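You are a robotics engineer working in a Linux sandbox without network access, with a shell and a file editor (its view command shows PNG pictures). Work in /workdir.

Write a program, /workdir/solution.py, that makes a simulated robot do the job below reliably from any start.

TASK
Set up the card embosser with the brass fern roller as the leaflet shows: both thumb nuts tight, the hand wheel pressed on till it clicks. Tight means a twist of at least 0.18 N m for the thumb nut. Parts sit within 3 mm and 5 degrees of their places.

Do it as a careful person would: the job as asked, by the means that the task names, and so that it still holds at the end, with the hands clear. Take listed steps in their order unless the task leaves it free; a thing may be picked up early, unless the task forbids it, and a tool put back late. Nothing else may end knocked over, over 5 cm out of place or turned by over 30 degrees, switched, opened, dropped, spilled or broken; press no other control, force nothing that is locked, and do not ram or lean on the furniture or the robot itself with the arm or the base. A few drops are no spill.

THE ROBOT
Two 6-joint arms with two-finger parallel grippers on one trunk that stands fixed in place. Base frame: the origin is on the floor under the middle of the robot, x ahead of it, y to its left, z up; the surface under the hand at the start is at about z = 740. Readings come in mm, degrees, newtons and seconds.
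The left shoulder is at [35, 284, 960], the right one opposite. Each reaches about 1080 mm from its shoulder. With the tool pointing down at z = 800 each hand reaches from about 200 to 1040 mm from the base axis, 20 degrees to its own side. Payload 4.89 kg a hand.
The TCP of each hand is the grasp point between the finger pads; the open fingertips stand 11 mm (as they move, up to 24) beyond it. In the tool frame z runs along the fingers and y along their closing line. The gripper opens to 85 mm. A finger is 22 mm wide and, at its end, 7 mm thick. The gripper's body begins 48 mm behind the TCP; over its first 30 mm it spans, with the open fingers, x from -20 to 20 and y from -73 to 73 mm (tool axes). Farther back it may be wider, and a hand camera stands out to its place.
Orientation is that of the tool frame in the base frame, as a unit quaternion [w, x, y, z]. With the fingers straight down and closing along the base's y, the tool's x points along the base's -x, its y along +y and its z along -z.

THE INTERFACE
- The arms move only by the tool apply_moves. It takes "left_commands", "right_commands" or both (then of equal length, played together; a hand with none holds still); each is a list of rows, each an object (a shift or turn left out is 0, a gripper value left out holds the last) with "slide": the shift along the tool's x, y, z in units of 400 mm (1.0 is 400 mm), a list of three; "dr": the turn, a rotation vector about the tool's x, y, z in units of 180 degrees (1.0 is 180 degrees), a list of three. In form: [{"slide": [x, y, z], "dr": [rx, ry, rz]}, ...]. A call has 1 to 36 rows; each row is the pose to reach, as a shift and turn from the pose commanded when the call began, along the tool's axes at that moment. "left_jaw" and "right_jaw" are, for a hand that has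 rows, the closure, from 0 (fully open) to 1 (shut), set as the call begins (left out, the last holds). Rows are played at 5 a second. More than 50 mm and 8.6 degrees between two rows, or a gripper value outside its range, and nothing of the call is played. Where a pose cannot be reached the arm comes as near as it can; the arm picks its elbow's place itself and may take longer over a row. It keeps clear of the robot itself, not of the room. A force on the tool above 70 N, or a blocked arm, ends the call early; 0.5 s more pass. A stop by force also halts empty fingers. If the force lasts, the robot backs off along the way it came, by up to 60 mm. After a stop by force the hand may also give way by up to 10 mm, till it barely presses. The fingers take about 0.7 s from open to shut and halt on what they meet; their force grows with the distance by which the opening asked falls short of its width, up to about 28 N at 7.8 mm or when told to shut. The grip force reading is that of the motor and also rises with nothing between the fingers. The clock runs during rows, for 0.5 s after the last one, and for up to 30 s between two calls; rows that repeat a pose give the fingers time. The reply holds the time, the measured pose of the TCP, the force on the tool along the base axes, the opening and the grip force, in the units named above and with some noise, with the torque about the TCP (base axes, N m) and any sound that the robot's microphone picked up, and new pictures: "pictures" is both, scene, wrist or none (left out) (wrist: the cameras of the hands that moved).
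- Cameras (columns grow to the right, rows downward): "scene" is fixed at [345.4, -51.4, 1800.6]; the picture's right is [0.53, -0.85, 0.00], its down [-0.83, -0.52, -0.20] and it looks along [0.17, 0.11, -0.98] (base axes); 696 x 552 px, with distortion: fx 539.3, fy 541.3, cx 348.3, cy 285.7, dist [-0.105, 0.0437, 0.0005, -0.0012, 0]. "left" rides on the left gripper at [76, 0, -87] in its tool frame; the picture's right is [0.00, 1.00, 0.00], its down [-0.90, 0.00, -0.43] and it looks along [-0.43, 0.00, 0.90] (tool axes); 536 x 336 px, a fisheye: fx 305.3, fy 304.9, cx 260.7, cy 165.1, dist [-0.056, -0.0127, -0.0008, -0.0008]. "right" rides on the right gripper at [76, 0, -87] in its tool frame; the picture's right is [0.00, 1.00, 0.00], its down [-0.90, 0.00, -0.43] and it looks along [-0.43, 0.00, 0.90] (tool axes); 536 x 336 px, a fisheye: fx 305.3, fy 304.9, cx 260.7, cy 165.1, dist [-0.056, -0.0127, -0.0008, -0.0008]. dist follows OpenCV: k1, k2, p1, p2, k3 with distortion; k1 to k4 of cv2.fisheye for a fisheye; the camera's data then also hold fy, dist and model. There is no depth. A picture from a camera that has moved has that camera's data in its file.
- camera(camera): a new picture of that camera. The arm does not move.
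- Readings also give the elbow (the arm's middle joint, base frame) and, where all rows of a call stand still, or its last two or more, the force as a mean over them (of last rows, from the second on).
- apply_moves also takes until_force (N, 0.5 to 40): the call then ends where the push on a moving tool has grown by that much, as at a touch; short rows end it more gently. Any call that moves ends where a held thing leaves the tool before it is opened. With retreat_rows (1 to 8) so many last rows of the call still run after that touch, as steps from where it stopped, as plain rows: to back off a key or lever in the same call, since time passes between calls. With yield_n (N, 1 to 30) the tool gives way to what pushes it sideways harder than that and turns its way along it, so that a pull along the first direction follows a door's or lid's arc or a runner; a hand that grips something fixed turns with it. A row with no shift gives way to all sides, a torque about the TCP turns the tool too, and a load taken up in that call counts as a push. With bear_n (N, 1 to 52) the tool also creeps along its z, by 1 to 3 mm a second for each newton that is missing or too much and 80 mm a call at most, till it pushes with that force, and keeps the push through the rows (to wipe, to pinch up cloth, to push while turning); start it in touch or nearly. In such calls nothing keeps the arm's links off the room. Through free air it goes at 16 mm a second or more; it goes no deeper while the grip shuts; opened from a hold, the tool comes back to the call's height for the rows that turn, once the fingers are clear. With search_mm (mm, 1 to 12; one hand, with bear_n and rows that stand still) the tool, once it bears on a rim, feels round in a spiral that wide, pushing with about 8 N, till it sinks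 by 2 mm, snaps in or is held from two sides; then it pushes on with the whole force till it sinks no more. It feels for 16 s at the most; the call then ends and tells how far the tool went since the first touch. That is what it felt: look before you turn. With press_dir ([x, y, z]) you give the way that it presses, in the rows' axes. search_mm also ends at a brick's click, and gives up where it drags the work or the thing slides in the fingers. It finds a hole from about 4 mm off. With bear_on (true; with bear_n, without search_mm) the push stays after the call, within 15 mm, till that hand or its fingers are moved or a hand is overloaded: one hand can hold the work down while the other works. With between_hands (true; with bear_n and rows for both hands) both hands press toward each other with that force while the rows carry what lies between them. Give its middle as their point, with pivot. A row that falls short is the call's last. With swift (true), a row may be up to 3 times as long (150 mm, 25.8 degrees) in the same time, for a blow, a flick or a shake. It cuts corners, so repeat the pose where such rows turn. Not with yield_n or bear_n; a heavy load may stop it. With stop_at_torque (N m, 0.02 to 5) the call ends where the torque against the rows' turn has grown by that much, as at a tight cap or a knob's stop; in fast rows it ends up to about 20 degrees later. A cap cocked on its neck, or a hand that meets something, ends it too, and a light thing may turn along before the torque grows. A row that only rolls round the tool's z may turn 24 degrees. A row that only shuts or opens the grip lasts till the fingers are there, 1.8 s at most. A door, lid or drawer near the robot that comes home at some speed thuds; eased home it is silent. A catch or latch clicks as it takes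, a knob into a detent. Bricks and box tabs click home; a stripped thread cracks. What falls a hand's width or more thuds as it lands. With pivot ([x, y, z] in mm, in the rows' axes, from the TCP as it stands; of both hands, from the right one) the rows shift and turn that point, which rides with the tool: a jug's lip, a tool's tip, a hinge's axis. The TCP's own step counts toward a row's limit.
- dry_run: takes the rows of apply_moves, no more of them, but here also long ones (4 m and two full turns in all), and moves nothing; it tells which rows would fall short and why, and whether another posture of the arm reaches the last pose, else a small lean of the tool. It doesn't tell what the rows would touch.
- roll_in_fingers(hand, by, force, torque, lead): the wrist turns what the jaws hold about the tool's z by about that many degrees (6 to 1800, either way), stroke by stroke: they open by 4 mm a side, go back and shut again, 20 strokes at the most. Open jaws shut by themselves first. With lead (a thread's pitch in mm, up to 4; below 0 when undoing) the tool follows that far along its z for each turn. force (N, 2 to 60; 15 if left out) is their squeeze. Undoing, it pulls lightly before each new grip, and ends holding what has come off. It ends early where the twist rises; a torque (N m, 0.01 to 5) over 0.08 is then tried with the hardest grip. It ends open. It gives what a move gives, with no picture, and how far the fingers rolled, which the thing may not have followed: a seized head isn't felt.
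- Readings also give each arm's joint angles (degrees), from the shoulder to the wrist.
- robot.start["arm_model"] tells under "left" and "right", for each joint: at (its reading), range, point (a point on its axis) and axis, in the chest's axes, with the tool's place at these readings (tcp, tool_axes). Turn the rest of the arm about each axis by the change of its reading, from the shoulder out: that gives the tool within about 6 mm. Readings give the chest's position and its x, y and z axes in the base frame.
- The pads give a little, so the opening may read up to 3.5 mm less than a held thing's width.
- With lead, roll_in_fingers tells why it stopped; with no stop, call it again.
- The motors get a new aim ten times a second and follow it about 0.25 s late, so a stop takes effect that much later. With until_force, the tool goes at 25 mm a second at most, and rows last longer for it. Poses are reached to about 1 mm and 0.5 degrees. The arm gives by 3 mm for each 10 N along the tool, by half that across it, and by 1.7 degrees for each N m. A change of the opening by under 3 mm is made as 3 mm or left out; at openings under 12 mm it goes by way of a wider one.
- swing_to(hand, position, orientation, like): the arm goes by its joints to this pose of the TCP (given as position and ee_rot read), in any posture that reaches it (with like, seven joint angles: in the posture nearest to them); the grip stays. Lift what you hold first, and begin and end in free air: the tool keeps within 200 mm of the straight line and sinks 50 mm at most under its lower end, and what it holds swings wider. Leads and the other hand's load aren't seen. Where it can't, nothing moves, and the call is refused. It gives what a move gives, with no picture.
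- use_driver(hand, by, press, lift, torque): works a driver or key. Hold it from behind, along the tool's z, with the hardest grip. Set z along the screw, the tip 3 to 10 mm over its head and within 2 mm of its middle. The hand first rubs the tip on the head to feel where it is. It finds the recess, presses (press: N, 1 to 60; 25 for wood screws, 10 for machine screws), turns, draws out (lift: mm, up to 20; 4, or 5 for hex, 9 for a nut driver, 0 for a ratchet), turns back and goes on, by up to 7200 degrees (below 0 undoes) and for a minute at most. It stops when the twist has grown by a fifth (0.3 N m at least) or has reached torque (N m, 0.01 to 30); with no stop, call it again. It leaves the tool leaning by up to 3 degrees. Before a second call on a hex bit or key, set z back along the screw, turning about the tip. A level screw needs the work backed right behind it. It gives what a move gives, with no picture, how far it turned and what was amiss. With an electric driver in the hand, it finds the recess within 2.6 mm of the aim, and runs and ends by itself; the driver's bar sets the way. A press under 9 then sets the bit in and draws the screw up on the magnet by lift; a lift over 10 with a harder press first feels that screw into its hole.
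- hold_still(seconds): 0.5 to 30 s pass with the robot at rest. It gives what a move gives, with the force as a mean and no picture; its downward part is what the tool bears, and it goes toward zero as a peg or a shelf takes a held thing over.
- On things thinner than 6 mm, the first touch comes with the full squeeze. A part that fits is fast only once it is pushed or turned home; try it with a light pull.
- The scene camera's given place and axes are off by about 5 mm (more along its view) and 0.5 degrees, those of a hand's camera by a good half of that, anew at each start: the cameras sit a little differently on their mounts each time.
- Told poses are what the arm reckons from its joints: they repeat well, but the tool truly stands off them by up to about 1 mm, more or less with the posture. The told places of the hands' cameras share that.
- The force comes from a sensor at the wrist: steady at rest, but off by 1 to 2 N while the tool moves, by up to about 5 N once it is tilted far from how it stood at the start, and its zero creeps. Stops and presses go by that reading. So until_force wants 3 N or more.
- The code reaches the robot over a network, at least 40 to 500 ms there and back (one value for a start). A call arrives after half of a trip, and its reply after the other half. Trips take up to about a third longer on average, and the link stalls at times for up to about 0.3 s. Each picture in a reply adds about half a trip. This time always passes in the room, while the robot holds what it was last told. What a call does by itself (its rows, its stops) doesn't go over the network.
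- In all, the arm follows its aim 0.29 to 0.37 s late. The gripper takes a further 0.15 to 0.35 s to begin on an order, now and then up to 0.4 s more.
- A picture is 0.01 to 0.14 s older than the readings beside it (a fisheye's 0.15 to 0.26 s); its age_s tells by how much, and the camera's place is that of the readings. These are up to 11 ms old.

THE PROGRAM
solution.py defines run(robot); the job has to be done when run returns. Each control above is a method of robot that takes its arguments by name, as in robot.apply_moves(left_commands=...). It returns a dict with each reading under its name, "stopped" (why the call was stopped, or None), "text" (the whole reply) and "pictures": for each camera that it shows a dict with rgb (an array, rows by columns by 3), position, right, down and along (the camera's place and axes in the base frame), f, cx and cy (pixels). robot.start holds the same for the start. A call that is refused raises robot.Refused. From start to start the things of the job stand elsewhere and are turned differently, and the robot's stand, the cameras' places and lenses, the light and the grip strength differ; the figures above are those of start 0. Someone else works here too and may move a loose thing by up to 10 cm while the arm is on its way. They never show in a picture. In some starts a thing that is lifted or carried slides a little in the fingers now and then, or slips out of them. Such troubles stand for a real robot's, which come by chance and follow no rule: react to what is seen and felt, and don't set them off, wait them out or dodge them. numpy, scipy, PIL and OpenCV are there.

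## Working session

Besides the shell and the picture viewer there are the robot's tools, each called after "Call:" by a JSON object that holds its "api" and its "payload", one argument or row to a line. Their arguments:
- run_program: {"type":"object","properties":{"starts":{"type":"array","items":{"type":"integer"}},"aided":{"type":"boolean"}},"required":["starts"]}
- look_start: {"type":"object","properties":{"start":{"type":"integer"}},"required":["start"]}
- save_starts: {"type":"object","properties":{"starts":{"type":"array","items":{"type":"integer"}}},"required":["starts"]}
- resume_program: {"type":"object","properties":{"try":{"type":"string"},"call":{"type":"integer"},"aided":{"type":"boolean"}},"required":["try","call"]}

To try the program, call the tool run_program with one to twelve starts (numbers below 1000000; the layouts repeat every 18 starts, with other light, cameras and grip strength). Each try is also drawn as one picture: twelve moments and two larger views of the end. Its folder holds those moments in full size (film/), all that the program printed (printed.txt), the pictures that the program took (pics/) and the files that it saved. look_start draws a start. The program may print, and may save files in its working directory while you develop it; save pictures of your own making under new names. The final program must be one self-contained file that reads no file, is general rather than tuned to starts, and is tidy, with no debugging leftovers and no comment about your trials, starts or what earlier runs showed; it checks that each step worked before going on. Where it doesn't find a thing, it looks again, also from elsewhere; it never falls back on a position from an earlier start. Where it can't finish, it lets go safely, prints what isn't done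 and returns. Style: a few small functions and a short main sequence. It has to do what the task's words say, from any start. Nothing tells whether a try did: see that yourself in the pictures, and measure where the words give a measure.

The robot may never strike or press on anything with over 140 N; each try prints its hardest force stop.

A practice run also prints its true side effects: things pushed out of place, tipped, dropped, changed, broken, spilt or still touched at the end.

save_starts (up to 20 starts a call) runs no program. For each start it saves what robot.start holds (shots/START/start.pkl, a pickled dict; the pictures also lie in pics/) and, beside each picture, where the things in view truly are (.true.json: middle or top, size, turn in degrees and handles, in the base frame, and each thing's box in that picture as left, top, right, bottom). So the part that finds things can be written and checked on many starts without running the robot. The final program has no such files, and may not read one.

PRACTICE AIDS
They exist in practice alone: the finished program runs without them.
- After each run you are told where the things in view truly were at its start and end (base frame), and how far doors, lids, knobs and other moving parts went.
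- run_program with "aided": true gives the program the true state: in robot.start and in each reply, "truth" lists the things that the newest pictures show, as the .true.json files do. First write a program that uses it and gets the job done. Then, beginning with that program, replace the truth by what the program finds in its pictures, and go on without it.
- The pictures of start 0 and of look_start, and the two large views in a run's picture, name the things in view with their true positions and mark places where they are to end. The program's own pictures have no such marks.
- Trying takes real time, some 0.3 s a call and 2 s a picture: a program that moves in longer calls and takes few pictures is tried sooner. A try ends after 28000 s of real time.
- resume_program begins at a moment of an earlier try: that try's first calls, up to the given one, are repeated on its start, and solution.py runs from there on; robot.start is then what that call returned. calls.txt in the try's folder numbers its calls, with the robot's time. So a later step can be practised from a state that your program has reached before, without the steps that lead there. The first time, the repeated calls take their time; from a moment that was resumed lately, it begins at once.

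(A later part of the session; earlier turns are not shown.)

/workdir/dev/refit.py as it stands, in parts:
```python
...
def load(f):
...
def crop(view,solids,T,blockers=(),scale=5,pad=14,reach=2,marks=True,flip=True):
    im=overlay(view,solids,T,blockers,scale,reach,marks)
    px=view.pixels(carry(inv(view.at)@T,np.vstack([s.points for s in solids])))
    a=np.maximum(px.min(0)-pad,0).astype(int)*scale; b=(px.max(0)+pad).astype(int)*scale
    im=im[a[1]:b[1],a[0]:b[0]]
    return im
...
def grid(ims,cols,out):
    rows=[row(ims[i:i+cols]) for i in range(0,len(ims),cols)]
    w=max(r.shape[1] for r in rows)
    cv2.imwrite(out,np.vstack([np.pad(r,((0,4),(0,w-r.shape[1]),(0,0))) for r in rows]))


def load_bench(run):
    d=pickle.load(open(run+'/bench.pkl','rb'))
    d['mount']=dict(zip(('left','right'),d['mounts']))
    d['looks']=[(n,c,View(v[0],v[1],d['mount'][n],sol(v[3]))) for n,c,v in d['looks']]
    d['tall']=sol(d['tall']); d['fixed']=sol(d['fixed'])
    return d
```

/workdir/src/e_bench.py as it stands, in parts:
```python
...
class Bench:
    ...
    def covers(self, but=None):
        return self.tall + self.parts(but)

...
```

```bash
cd /workdir/runs; cut -c1-230 020_start74/log.txt | grep -n -E "part |survey|bridge" | head -30 | cut -c1-600; cat 020_start72/printed.txt | tail -5; ls 020_start72 | head -20
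```

```text
6:   61 survey ((thumb nut, 0.96, <832.5 -263.1 740.4 | 0.0 0.0 -17.1>), (thumb nut, 0.95, <813.6 -42.9 740.4 | 0.0 0.0 -16.4>), (pressure block, 0.73, <683.5 9.8 739.7 | 0.0 0.0 19.0>), (pressure block, 0.68, <683.0 -177.2 754.7 | 
7:   61 survey ((thumb nut, 0.96, <832.5 -263.1 740.4 | 0.0 0.0 -17.1>), (thumb nut, 0.95, <813.6 -42.9 740.4 | 0.0 0.0 -16.4>), (pressure block, 0.93, <682.6 10.5 739.7 | 0.0 0.0 17.6>), (hand wheel, 0.90, <968.3 -255.8 765.7 | 0.0
8:   69 survey ((thumb nut, 0.97, <813.3 -42.0 740.4 | 0.0 0.0 -7.3>), (thumb nut, 0.96, <832.5 -263.1 740.4 | 0.0 0.0 -17.1>), (pressure block, 0.93, <682.6 10.5 739.7 | 0.0 0.0 17.6>), (hand wheel, 0.90, <968.3 -255.8 765.7 | 0.0 
9:   75 survey ((thumb nut, 0.97, <813.3 -42.0 740.4 | 0.0 0.0 -7.3>), (thumb nut, 0.96, <832.5 -263.1 740.4 | 0.0 0.0 -17.1>), (pressure block, 0.93, <682.6 10.5 739.7 | 0.0 0.0 17.6>), (hand wheel, 0.90, <968.3 -255.8 765.7 | 0.0 
10:   84 survey ((thumb nut, 0.97, <813.3 -42.0 740.4 | 0.0 0.0 -7.3>), (thumb nut, 0.96, <832.5 -263.1 740.4 | 0.0 0.0 -17.1>), (pressure block, 0.93, <682.6 10.5 739.7 | 0.0 0.0 17.6>), (hand wheel, 0.90, <968.3 -255.8 765.7 | 0.0 
11:   93 survey ((thumb nut, 0.97, <813.3 -42.0 740.4 | 0.0 0.0 -7.3>), (thumb nut, 0.96, <832.5 -263.1 740.4 | 0.0 0.0 -17.1>), (pressure block, 0.93, <682.6 10.5 739.7 | 0.0 0.0 17.6>), (hand wheel, 0.90, <968.3 -255.8 765.7 | 0.0 
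12:  103 survey ((thumb nut, 0.97, <813.3 -42.0 740.4 | 0.0 0.0 -7.3>), (thumb nut, 0.96, <832.5 -263.1 740.4 | 0.0 0.0 -17.1>), (pressure block, 0.93, <682.6 10.5 739.7 | 0.0 0.0 17.6>), (hand wheel, 0.90, <968.3 -255.8 765.7 | 0.0 
13:  103 part fern roller 0.71 <755.5 381.7 771.9 | 0.0 0.0 5.5> [755.52 381.66 771.92]
14:  103 part thumb nut 0.97 <813.3 -42.0 740.4 | 0.0 0.0 -7.3> [813.30 -42.04 747.85]
15:  103 part thumb nut 0.96 <832.5 -263.1 740.4 | 0.0 0.0 -17.1> [832.54 -263.12 747.89]
16:  103 part hand wheel 0.90 <968.3 -255.8 765.7 | 0.0 0.0 -177.9> [968.23 -253.14 765.65]
17:  103 part pressure block 0.93 <682.6 10.5 739.7 | 0.0 0.0 17.6> [682.59 10.48 752.97]
18:  103 part pressure block 0.87 <695.7 -179.7 739.8 | 0.0 0.0 -11.3> [695.71 -179.69 753.04]
19:  103 part rubber roller 0.89 <684.5 375.5 772.1 | 0.0 0.0 5.8> [684.46 375.46 772.07]
63:  313 recognise bridge plate <784.6 75.0 853.1 | 0.0 0.0 -0.0> ()
64:   [k023_inspect]   336 recognise bridge plate <843.1 425.9 750.0 | 0.0 0.0 0.0> ()
65:   [k024_inspect]   351 recognise bridge plate <843.0 394.4 750.0 | 0.0 0.0 0.0> ()
66:   [k025_inspect]   376 recognise bridge plate <766.2 73.4 809.0 | 0.0 0.0 0.0> ()
67:   [k026_inspect]   403 recognise bridge plate <830.4 385.5 750.0 | 0.0 0.0 0.0> ()
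68:   [k027_inspect]   430 recognise bridge plate <766.4 6.7 844.5 | 0.0 0.0 0.0> ((0.34, <766.4 70.1 829.5 | -117.9 -49.4 16.7>))
69:   [k028_inspect]   444 recognise bridge plate <766.4 70.1 829.5 | -117.9 -49.4 16.7> ()
70:   [k029_inspect]   459 recognise bridge plate <837.9 358.3 750.0 | 0.0 0.0 0.0> ()
71:   [k030_inspect]   459 !! Trying again: the bridge plate is not to be seen.
72:  472 recognise bridge plate <837.9 358.3 750.0 | 0.0 0.0 0.0> ()
73:   [k031_inspect]   496 recognise bridge plate <842.5 422.2 750.0 | 0.0 0.0 0.0> ()
74:   [k032_inspect]   510 recognise bridge plate <843.3 394.3 750.0 | 0.0 0.0 0.0> ()
75:   [k033_inspect]   538 recognise bridge plate <766.2 73.6 809.0 | 0.0 0.0 0.0> ()
76:   [k034_inspect]   564 recognise bridge plate <750.9 68.5 761.5 | 0.0 0.0 0.0> ()
77:   [k035_inspect]   580 recognise bridge plate <830.7 385.1 750.0 | 0.0 0.0 0.0> ()
78:   [k036_inspect]   601 recognise bridge plate <766.5 6.7 844.5 | 0.0 0.0 0.0> ()
765 The embosser is set up.
bench.pkl
calls.txt
film
film.png
k001_calibrate.pkl
k002_calibrate.pkl
k003_inspect.pkl
k004_take.pkl
k005_hold.pkl
k006_line_up.pkl
k007_hold.pkl
k008_line_up.pkl
k009_inspect.pkl
k010_inspect.pkl
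k011_take.pkl
k012_hold.pkl
k013_line_up.pkl
k014_inspect.pkl
k015_inspect.pkl
k016_take.pkl
```

View /workdir/runs/020_start72/film.png

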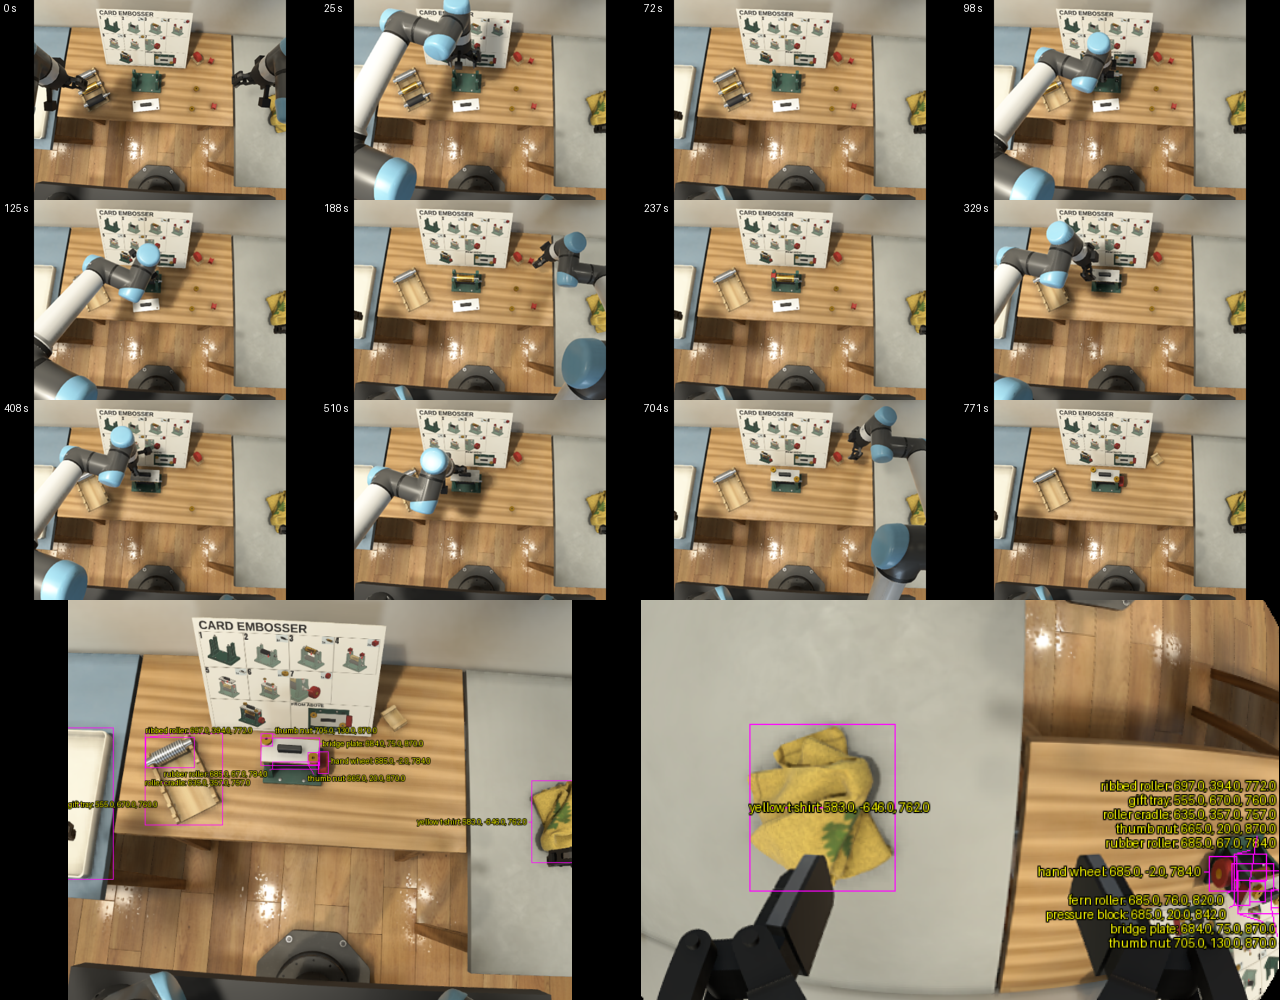

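```bash
cd /workdir/dev && cat > v11.py <<'E'
from refit import *
d=load_bench(sys.argv[1])
vs=[v for n,c,v in d['looks'] if c=='look_round']
grid([v.lens['rgb'][...,::-1] for v in vs],2,'/workdir/pics/a.png')
E
python3 v11.py /workdir/runs/020_start74
```

```text
(no output)
```

View /workdir/pics/a.png

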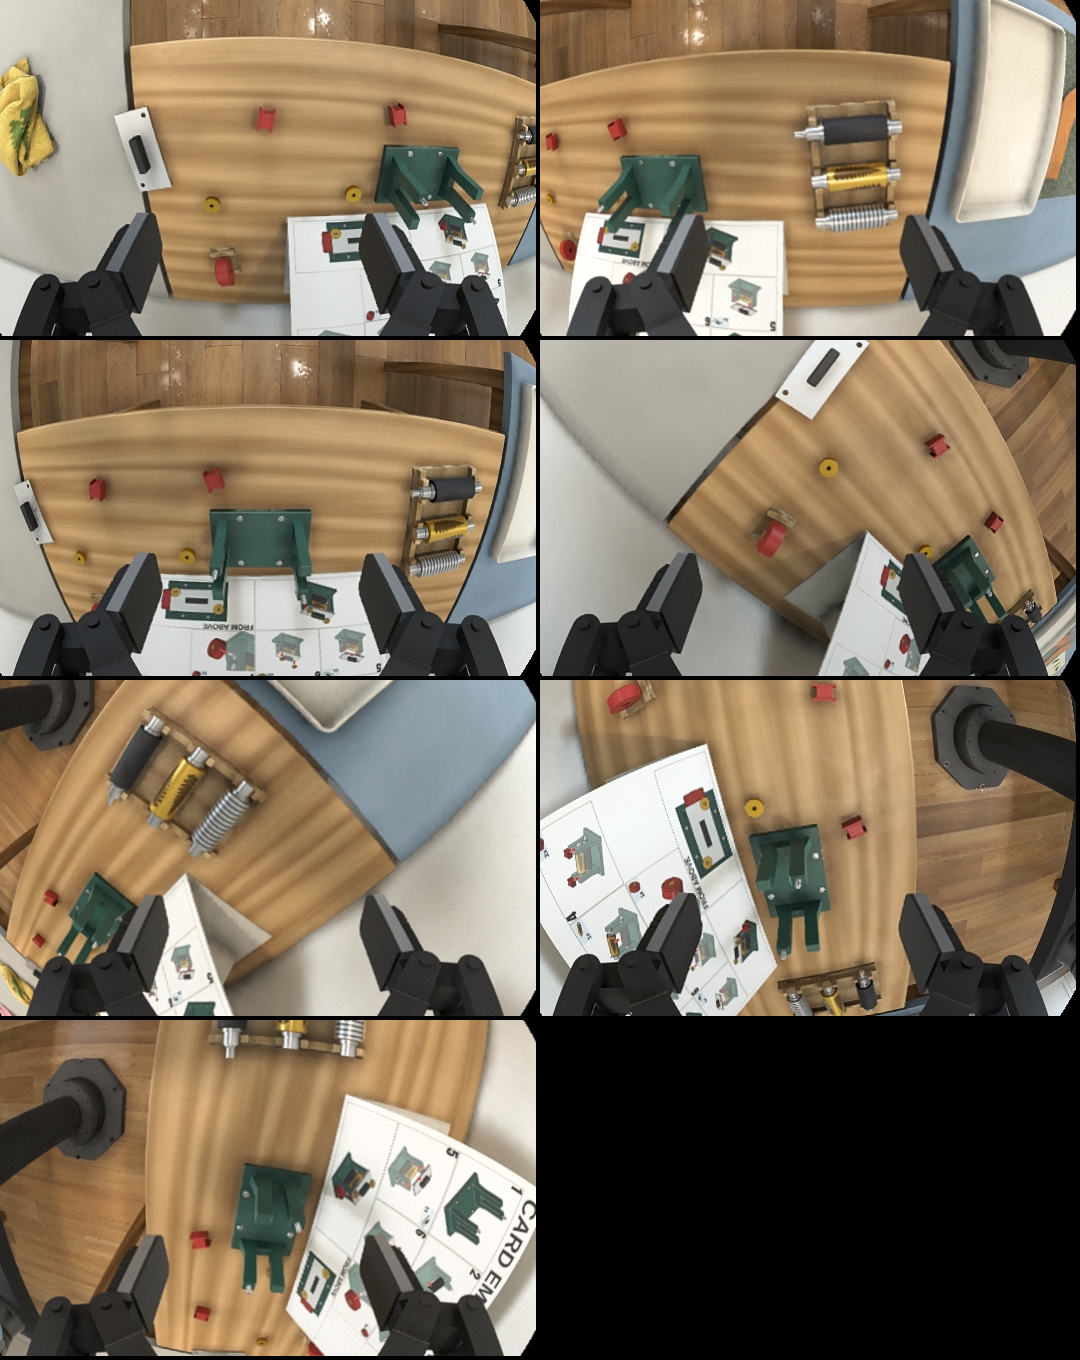

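```bash
cd /workdir/runs && awk '{ if ($0 ~ /fern/) f=1; if ($0 ~ /pressure block/ && $0 !~ /survey|part /) g=1; if (f && !g && $0 !~ /survey|part /) print }' 020_start73/log.txt | cut -c1-200 | head -90
```

```text
   71 recognise rubber roller <591.2 371.5 772.2 | 0.0 0.0 4.6> ((0.81, <591.9 371.6 772.6 | 0.0 0.0 4.4>))
   [k003_inspect]    71 in seat? 329.51 4.36 <-143.0 296.7 -10.8 | 0.0 0.0 4.4>
   [k004_take]    78 take left rubber roller 0.79 <0.3 -0.2 0.0 | 0.0 0.0 -0.1> tool <592.2 371.4 787.0 | 122.5 131.9 0.0> 0.00
   83   gripped <0.1 0.1 0.6 | 0.0 -0.2 0.0> 35.60 33.00 [-0.30 0.30 0.00]
   [k005_hold]    88   hold 0.66 <-0.2 0.3 -0.2 | 0.0 0.0 0.0> 0.63 <0.1 0.3 -0.7 | 0.0 0.5 0.0>
   [k006_line_up]    88   frame here 0.78 <0.5 -0.1 0.0 | 0.0 0.0 -0.0>
   91   lined up <0.7 -0.9 84.3 | 0.1 -0.1 0.3> [-0.20 -0.20 -2.70]
   93    stopped: stopped in row 5 (left hand): the force on the tool changed by as much as was asked; the commanded p 
   93   in <0.2 -1.0 70.8 | 0.1 -0.1 0.3> [-0.20 0.40 -2.50]
   94    stopped: stopped in row 2 (left hand): the force on the tool changed by as much as was asked; the commanded p 
   94   in <0.1 -1.0 70.6 | 0.1 -0.1 0.3> [-0.20 0.30 -3.10]
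   [k007_hold]    97   hold 0.64 <0.0 -0.1 -0.2 | 0.0 0.0 0.0> 0.63 <0.2 -0.1 -0.5 | -0.0 0.3 0.0>
   [k008_line_up]    97   frame here 0.73 <0.5 0.1 0.0 | 0.0 0.0 -0.0>
   98   lined up <-0.1 0.1 83.9 | -0.4 0.4 0.4> [-0.30 0.60 -3.30]
  102    stopped: stopped in row 16 (left hand): the force on the tool changed by as much as was asked; the commanded  
  102   in <0.1 -0.6 27.6 | 0.1 -0.1 0.1> [-1.10 0.80 -3.20]
  105    stopped: stopped in row 9 (left hand): the force on the tool changed by as much as was asked; the commanded p 
  105   in <-0.2 -0.3 1.1 | 0.1 -0.1 0.1> [-0.80 0.50 -2.80]
  120 recognise rubber roller <734.6 73.9 785.3 | 0.1 -0.1 0.0> ((0.65, <734.0 74.1 784.6 | 0.3 -0.7 0.1>))
   [k009_inspect]   120 in seat? 1.67 0.32 <-0.9 -0.8 1.1 | 0.3 -0.7 0.1>
  129 recognise fern roller <662.7 376.9 772.1 | 0.0 0.0 4.3> ((0.58, <663.7 377.5 772.4 | 0.0 0.0 4.2>))
   [k010_inspect]   129 in seat? 314.37 4.23 <-71.2 302.6 -47.1 | 0.0 0.0 4.2>
   [k011_take]   132 take left fern roller 0.55 <0.3 -0.5 0.0 | 0.0 0.0 0.2> tool <664.1 377.0 786.7 | 122.2 132.1 0.0> 0.00
  137   gripped <0.1 -0.1 0.2 | 0.1 -0.2 -0.2> 35.60 32.50 [-0.60 0.40 0.00]
   [k012_hold]   142   hold 0.43 <-0.2 0.0 -0.5 | 0.0 0.0 0.0> 0.39 <-0.5 0.0 0.1 | -0.0 -0.8 0.0>
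   [k013_line_up]   142   frame here 0.73 <0.7 0.3 0.0 | 0.0 0.0 -0.0>
  146   lined up <-0.6 -0.5 47.4 | -0.1 0.2 -0.1> [0.60 -0.10 -4.40]
  147    stopped: stopped in row 4 (left hand): the force on the tool changed by as much as was asked; the commanded p 
  147   in <-0.3 0.3 38.4 | -0.0 0.1 0.2> [0.00 -1.10 -3.80]
  148    stopped: stopped in row 2 (left hand): the force on the tool changed by as much as was asked; the commanded p 
  148   in <-0.5 -0.1 37.3 | -0.0 0.1 0.2> [-0.40 -0.40 -4.80]
  150    stopped: stopped in row 7 (left hand): the force on the tool changed by as much as was asked; the commanded p 
  150   in <-0.2 -0.1 18.2 | -0.0 0.1 0.1> [-1.00 -0.20 -4.00]
  152    stopped: stopped in row 4 (left hand): the force on the tool changed by as much as was asked; the commanded p 
  152   in <-0.4 0.0 12.4 | -0.0 0.1 0.1> [-0.40 -0.40 -4.30]
  153    stopped: stopped in row 5 (left hand): the force on the tool changed by as much as was asked; the commanded p 
  153   in <-0.3 -0.3 2.6 | -0.1 -0.3 0.1> [-0.70 -0.20 -4.20]
  154    stopped: stopped in row 3 (left hand): the force on the tool changed by as much as was asked; the commanded p 
  154   in <-0.5 -0.3 0.7 | -0.1 -0.3 0.1> [-0.10 -0.40 -3.00]
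  166 recognise fern roller <734.4 74.1 820.9 | -0.1 -0.3 0.0> ((0.37, <736.7 74.1 817.1 | 1.7 0.9 1.4>))
   [k014_inspect]   166 in seat? 3.09 2.18 <1.8 -0.9 -2.4 | 1.7 0.9 1.4>
   [k015_take]   171 take left fern roller 0.22 <3.0 2.9 -0.0 | -0.0 0.0 0.9> tool <739.9 76.6 831.4 | -123.4 -128.5 -0.8> 1.94
  175   gripped <-0.6 -4.9 -0.2 | 0.9 -0.3 0.8> 36.40 33.10 [-14.80 0.00 2.70]
   [k016_hold]   178   hold 0.10 <2.9 -0.7 -0.4 | 0.0 0.0 0.0> 0.14 <1.4 0.0 -2.7 | 0.0 6.3 0.0>
   [k017_line_up]   178   frame here 0.77 <0.5 0.1 0.0 | 0.0 0.0 -0.0>
  182   lined up <-0.3 0.8 47.5 | -0.4 -0.1 -0.1> [-0.60 0.00 -4.80]
  183    stopped: stopped in row 4 (left hand): the force on the tool changed by as much as was asked; the commanded p 
  183   in <0.1 0.5 40.4 | -0.4 -0.1 -0.1> [-0.30 0.20 -4.80]
  184    stopped: stopped in row 2 (left hand): the force on the tool changed by as much as was asked; the commanded p 
  184   in <-0.1 0.6 40.0 | -0.3 -0.1 -0.1> [-0.30 1.60 -4.20]
   [k018_hold]   187   hold 0.09 <3.8 0.3 -1.2 | 0.0 0.0 0.0> 0.11 <2.7 0.2 -3.9 | 0.0 6.0 -0.0>
   [k019_line_up]   187   frame here 0.56 <0.6 0.1 0.0 | 0.0 0.0 -0.0>
  191   lined up <-1.1 -0.3 47.8 | 0.2 0.4 0.0> [-0.50 0.00 -4.60]
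  192    stopped: stopped in row 4 (left hand): the force on the tool changed by as much as was asked; the commanded p 
  192   in <-0.3 0.1 42.2 | 0.1 0.3 -0.1> [-0.10 0.10 -4.90]
  193    stopped: stopped in row 3 (left hand): the force on the tool changed by as much as was asked; the commanded p 
  193   in <-0.6 0.9 39.8 | 0.2 0.4 0.0> [-0.30 2.40 -3.50]
  194    stopped: stopped in row 3 (left hand): the force on the tool changed by as much as was asked; the commanded p 
  194   in <-0.3 1.3 36.9 | 0.1 -0.2 -0.1> [-0.20 2.00 -4.50]
  195    stopped: stopped in row 2 (left hand): the force on the tool changed by as much as was asked; the commanded p 
  195   in <-0.4 1.1 36.1 | 0.2 -0.1 -0.1> [-0.70 3.60 -4.90]
   [k020_hold]   199   hold 0.11 <3.4 0.4 -1.5 | 0.0 0.0 0.0> 0.15 <0.3 -0.1 -2.5 | 0.0 7.4 -0.0>
   [k021_line_up]   199   frame here 0.56 <0.5 0.0 0.0 | 0.0 0.0 -0.0>
  202   lined up <0.3 -0.5 48.0 | -0.4 -0.0 -0.1> [-0.60 -0.10 -4.20]
  204    stopped: stopped in row 8 (left hand): the force on the tool changed by as much as was asked; the commanded p 
  204   in <-0.5 0.8 24.3 | 0.1 -0.0 -0.1> [0.30 1.20 -5.10]
  205    stopped: stopped in row 2 (left hand): the force on the tool changed by as much as was asked; the commanded p 
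  205   in <-0.4 0.9 23.4 | 0.1 -0.0 -0.1> [0.40 0.50 -5.20]
   [k022_hold]   209   hold 0.13 <1.4 0.4 -0.0 | 0.0 0.0 0.0> 0.19 <-1.8 -0.3 -1.1 | 0.0 7.0 0.0>
   [k023_line_up]   209   frame here 0.62 <0.4 0.2 0.0 | 0.0 0.0 -0.0>
  212   lined up <-0.3 -0.7 48.7 | 0.1 -0.0 0.0> [-0.20 -0.10 -4.60]
  213    stopped: stopped in row 3 (left hand): the force on the tool changed by as much as was asked; the commanded p 
  213   in <-0.2 -0.1 43.5 | 0.1 -0.0 0.0> [-0.30 0.00 -4.50]
  214    stopped: stopped in row 3 (left hand): the force on the tool changed by as much as was asked; the commanded p 
  214   in <-0.2 0.0 43.0 | 0.1 -0.0 0.0> [-0.30 0.40 -4.00]
   [k024_hold]   217   hold 0.11 <1.8 0.3 -0.6 | 0.0 0.0 0.0> 0.15 <-0.1 -0.0 -2.3 | 0.0 6.7 0.0>
   [k025_line_up]   217   frame here 0.67 <0.4 0.1 0.0 | 0.0 0.0 -0.0>
  219   lined up <0.2 -0.2 48.0 | 0.1 -0.0 0.0> [0.30 -0.50 -4.80]
  221    stopped: stopped in row 4 (left hand): the force on the tool changed by as much as was asked; the commanded p 
  221   in <0.2 0.5 42.3 | 0.1 -0.0 0.0> [-0.70 0.20 -4.50]
  222    stopped: stopped in row 4 (left hand): the force on the tool changed by as much as was asked; the commanded p 
  222   in <-0.7 1.6 34.4 | 0.0 0.1 -0.2> [-0.50 2.30 -4.10]
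  223    stopped: stopped in row 2 (left hand): the force on the tool changed by as much as was asked; the commanded p 
  223   in <-0.5 1.6 34.4 | 0.0 0.2 -0.3> [-3.10 3.80 -3.30]
   [k026_hold]   226   hold 0.09 <1.0 0.2 -0.5 | 0.0 0.0 0.0> 0.20 <-2.4 -0.2 -1.3 | -0.0 6.3 -0.0>
   [k027_line_up]   226   frame here 0.62 <0.5 0.0 0.0 | 0.0 0.0 -0.0>
  230   lined up <0.1 0.1 48.8 | 0.0 0.1 -0.1> [-0.40 0.40 -4.50]
  231    stopped: stopped in row 5 (left hand): the force on the tool changed by as much as was asked; the commanded p 
  231   in <0.4 0.9 38.7 | 0.0 -0.4 0.2> [-0.40 3.00 -4.20]
  232    stopped: stopped in row 4 (left hand): the force on the tool changed by as much as was asked; the commanded p 
```

```bash
cd /workdir/runs && grep -v -E "survey|twist" 020_start76/log.txt | awk '{ if ($0 ~ /recognise bridge/) f=1; if ($0 ~ /recognise thumb/) g=1; if (f && !g) print }' | cut -c1-240 | head -50
```

```text
  306 recognise bridge plate <857.1 -358.7 740.0 | 0.0 0.0 -25.9> ((0.91, <857.6 -358.8 739.8 | 0.0 0.0 -25.9>))
   [k023_inspect]   306 in seat? 360.32 0.00 <72.3 -333.8 -114.9 | 0.0 0.0 -25.9>
   [k024_take]   309 take right bridge plate 0.01 <3.3 -0.7 -0.0 | 0.0 0.0 -0.2> tool <860.2 -360.8 775.5 | 95.3 -152.7 0.0> 0.00
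  309 !! Trying again: the bridge plate is no longer where it was.
  320 recognise bridge plate <857.6 -358.8 739.8 | 0.0 0.0 -25.9> ((0.88, <804.4 -294.9 739.9 | 0.0 0.0 -32.1>))
   [k025_inspect]   329 recognise bridge plate <804.4 -294.9 739.9 | 0.0 0.0 -32.1> ((0.87, <804.6 -294.9 739.9 | 0.0 0.0 -32.1>))
   [k026_inspect]   329 in seat? 293.88 0.00 <19.4 -269.8 -114.8 | 0.0 0.0 -32.1>
   [k027_take]   334 take right bridge plate 0.96 <0.2 0.1 0.0 | 0.0 0.0 -0.0> tool <804.9 -294.9 775.6 | 87.1 -157.5 0.0> 0.00
  339   gripped <0.5 -0.0 -0.1 | 0.2 0.3 -0.3> 14.00 35.90 [-0.20 -0.30 1.00]
  340    stopped: stopped in row 4 (right hand): the held thing left the tool; the commanded pose is now the measured  
  340 !! Trying again: the bridge plate slipped out of the fingers.
  353 recognise bridge plate <805.0 -295.4 742.1 | 0.0 -0.3 -31.8> ((0.89, <805.4 -294.8 740.0 | 0.0 0.0 -32.0>))
   [k028_inspect]   353 in seat? 293.80 0.00 <20.2 -269.7 -114.7 | 0.0 0.0 -32.0>
   [k029_take]   360 take right bridge plate 0.96 <0.2 -0.3 0.0 | 0.0 0.0 -0.0> tool <805.4 -295.2 775.7 | 87.2 -157.5 0.0> 0.00
  365   gripped <0.7 -0.4 -0.6 | -0.1 -0.1 0.2> 14.00 35.50 [-0.90 -0.80 1.20]
   [k030_hold]   371   hold 0.60 <0.2 0.0 2.5 | 0.0 0.0 0.0> 0.63 <0.1 0.0 2.4 | -0.0 -0.4 0.0>
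   [k031_line_up]   371   frame here 0.65 <-0.1 -0.1 0.0 | 0.0 0.0 0.0>
  373   lined up <0.1 0.2 16.2 | -0.1 -0.2 0.0> [-0.40 -0.30 -1.70]
  375   in <0.2 0.1 0.2 | 0.0 0.1 0.1> [-0.50 -1.70 2.80]
  387 recognise bridge plate <785.1 -25.1 854.9 | 0.0 0.1 0.2> ((0.85, <784.8 -25.1 855.1 | 0.1 0.3 0.2>))
   [k032_inspect]   387 in seat? 0.48 0.28 <-0.3 0.0 0.4 | 0.1 0.3 0.2>
```

```bash
cd /workdir/dev && cat > v12.py <<'E'
from refit import *
ims=[]
for f in sys.argv[1:]:
    d=load(f)
    if 'kind' in d:
        T=d['seen'][0] if d['seen'] else d['at']; so=d['part'].kind.solids; bl=d['bench'].covers()
    else: T=d['result'][0]; so=d['solids']; bl=d['blockers']
    for v in d['views']:
        ims.append(crop(v,so,T,bl,scale=3,pad=25))
grid(ims,3,'/workdir/pics/a.png')
E
r=/workdir/runs/020_start73; python3 v12.py $r/k014_inspect.pkl $r/k015_take.pkl $r/k016_hold.pkl $r/k010_inspect.pkl; grep -E "fern" $r/log.txt | cut -c1-200 | tail -8
```

```text
   55 survey ((bridge plate, 0.98, <672.9 -153.2 740.1 | 0.0 0.0 -7.8>), (thumb nut, 0.95, <609.3 -21.8 740.5 | 0.0 0.0 -16.9>), (pressure block, 0.94, <767.9 -104.9 739.7 | 0.0 0.0 -37.4>), (thumb nu
   55 part fern roller 0.69 <662.7 376.9 772.1 | 0.0 0.0 4.3> [662.70 376.93 772.09]
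  129 recognise fern roller <662.7 376.9 772.1 | 0.0 0.0 4.3> ((0.58, <663.7 377.5 772.4 | 0.0 0.0 4.2>))
   [k011_take]   132 take left fern roller 0.55 <0.3 -0.5 0.0 | 0.0 0.0 0.2> tool <664.1 377.0 786.7 | 122.2 132.1 0.0> 0.00
  166 recognise fern roller <734.4 74.1 820.9 | -0.1 -0.3 0.0> ((0.37, <736.7 74.1 817.1 | 1.7 0.9 1.4>))
   [k015_take]   171 take left fern roller 0.22 <3.0 2.9 -0.0 | -0.0 0.0 0.9> tool <739.9 76.6 831.4 | -123.4 -128.5 -0.8> 1.94
  254 !! Trying again: the fern roller does not go into its seat.
  270 recognise fern roller <738.0 77.3 831.7 | 2.1 1.4 3.6> ((0.38, <734.8 74.1 819.8 | 0.3 0.3 0.8>))
```

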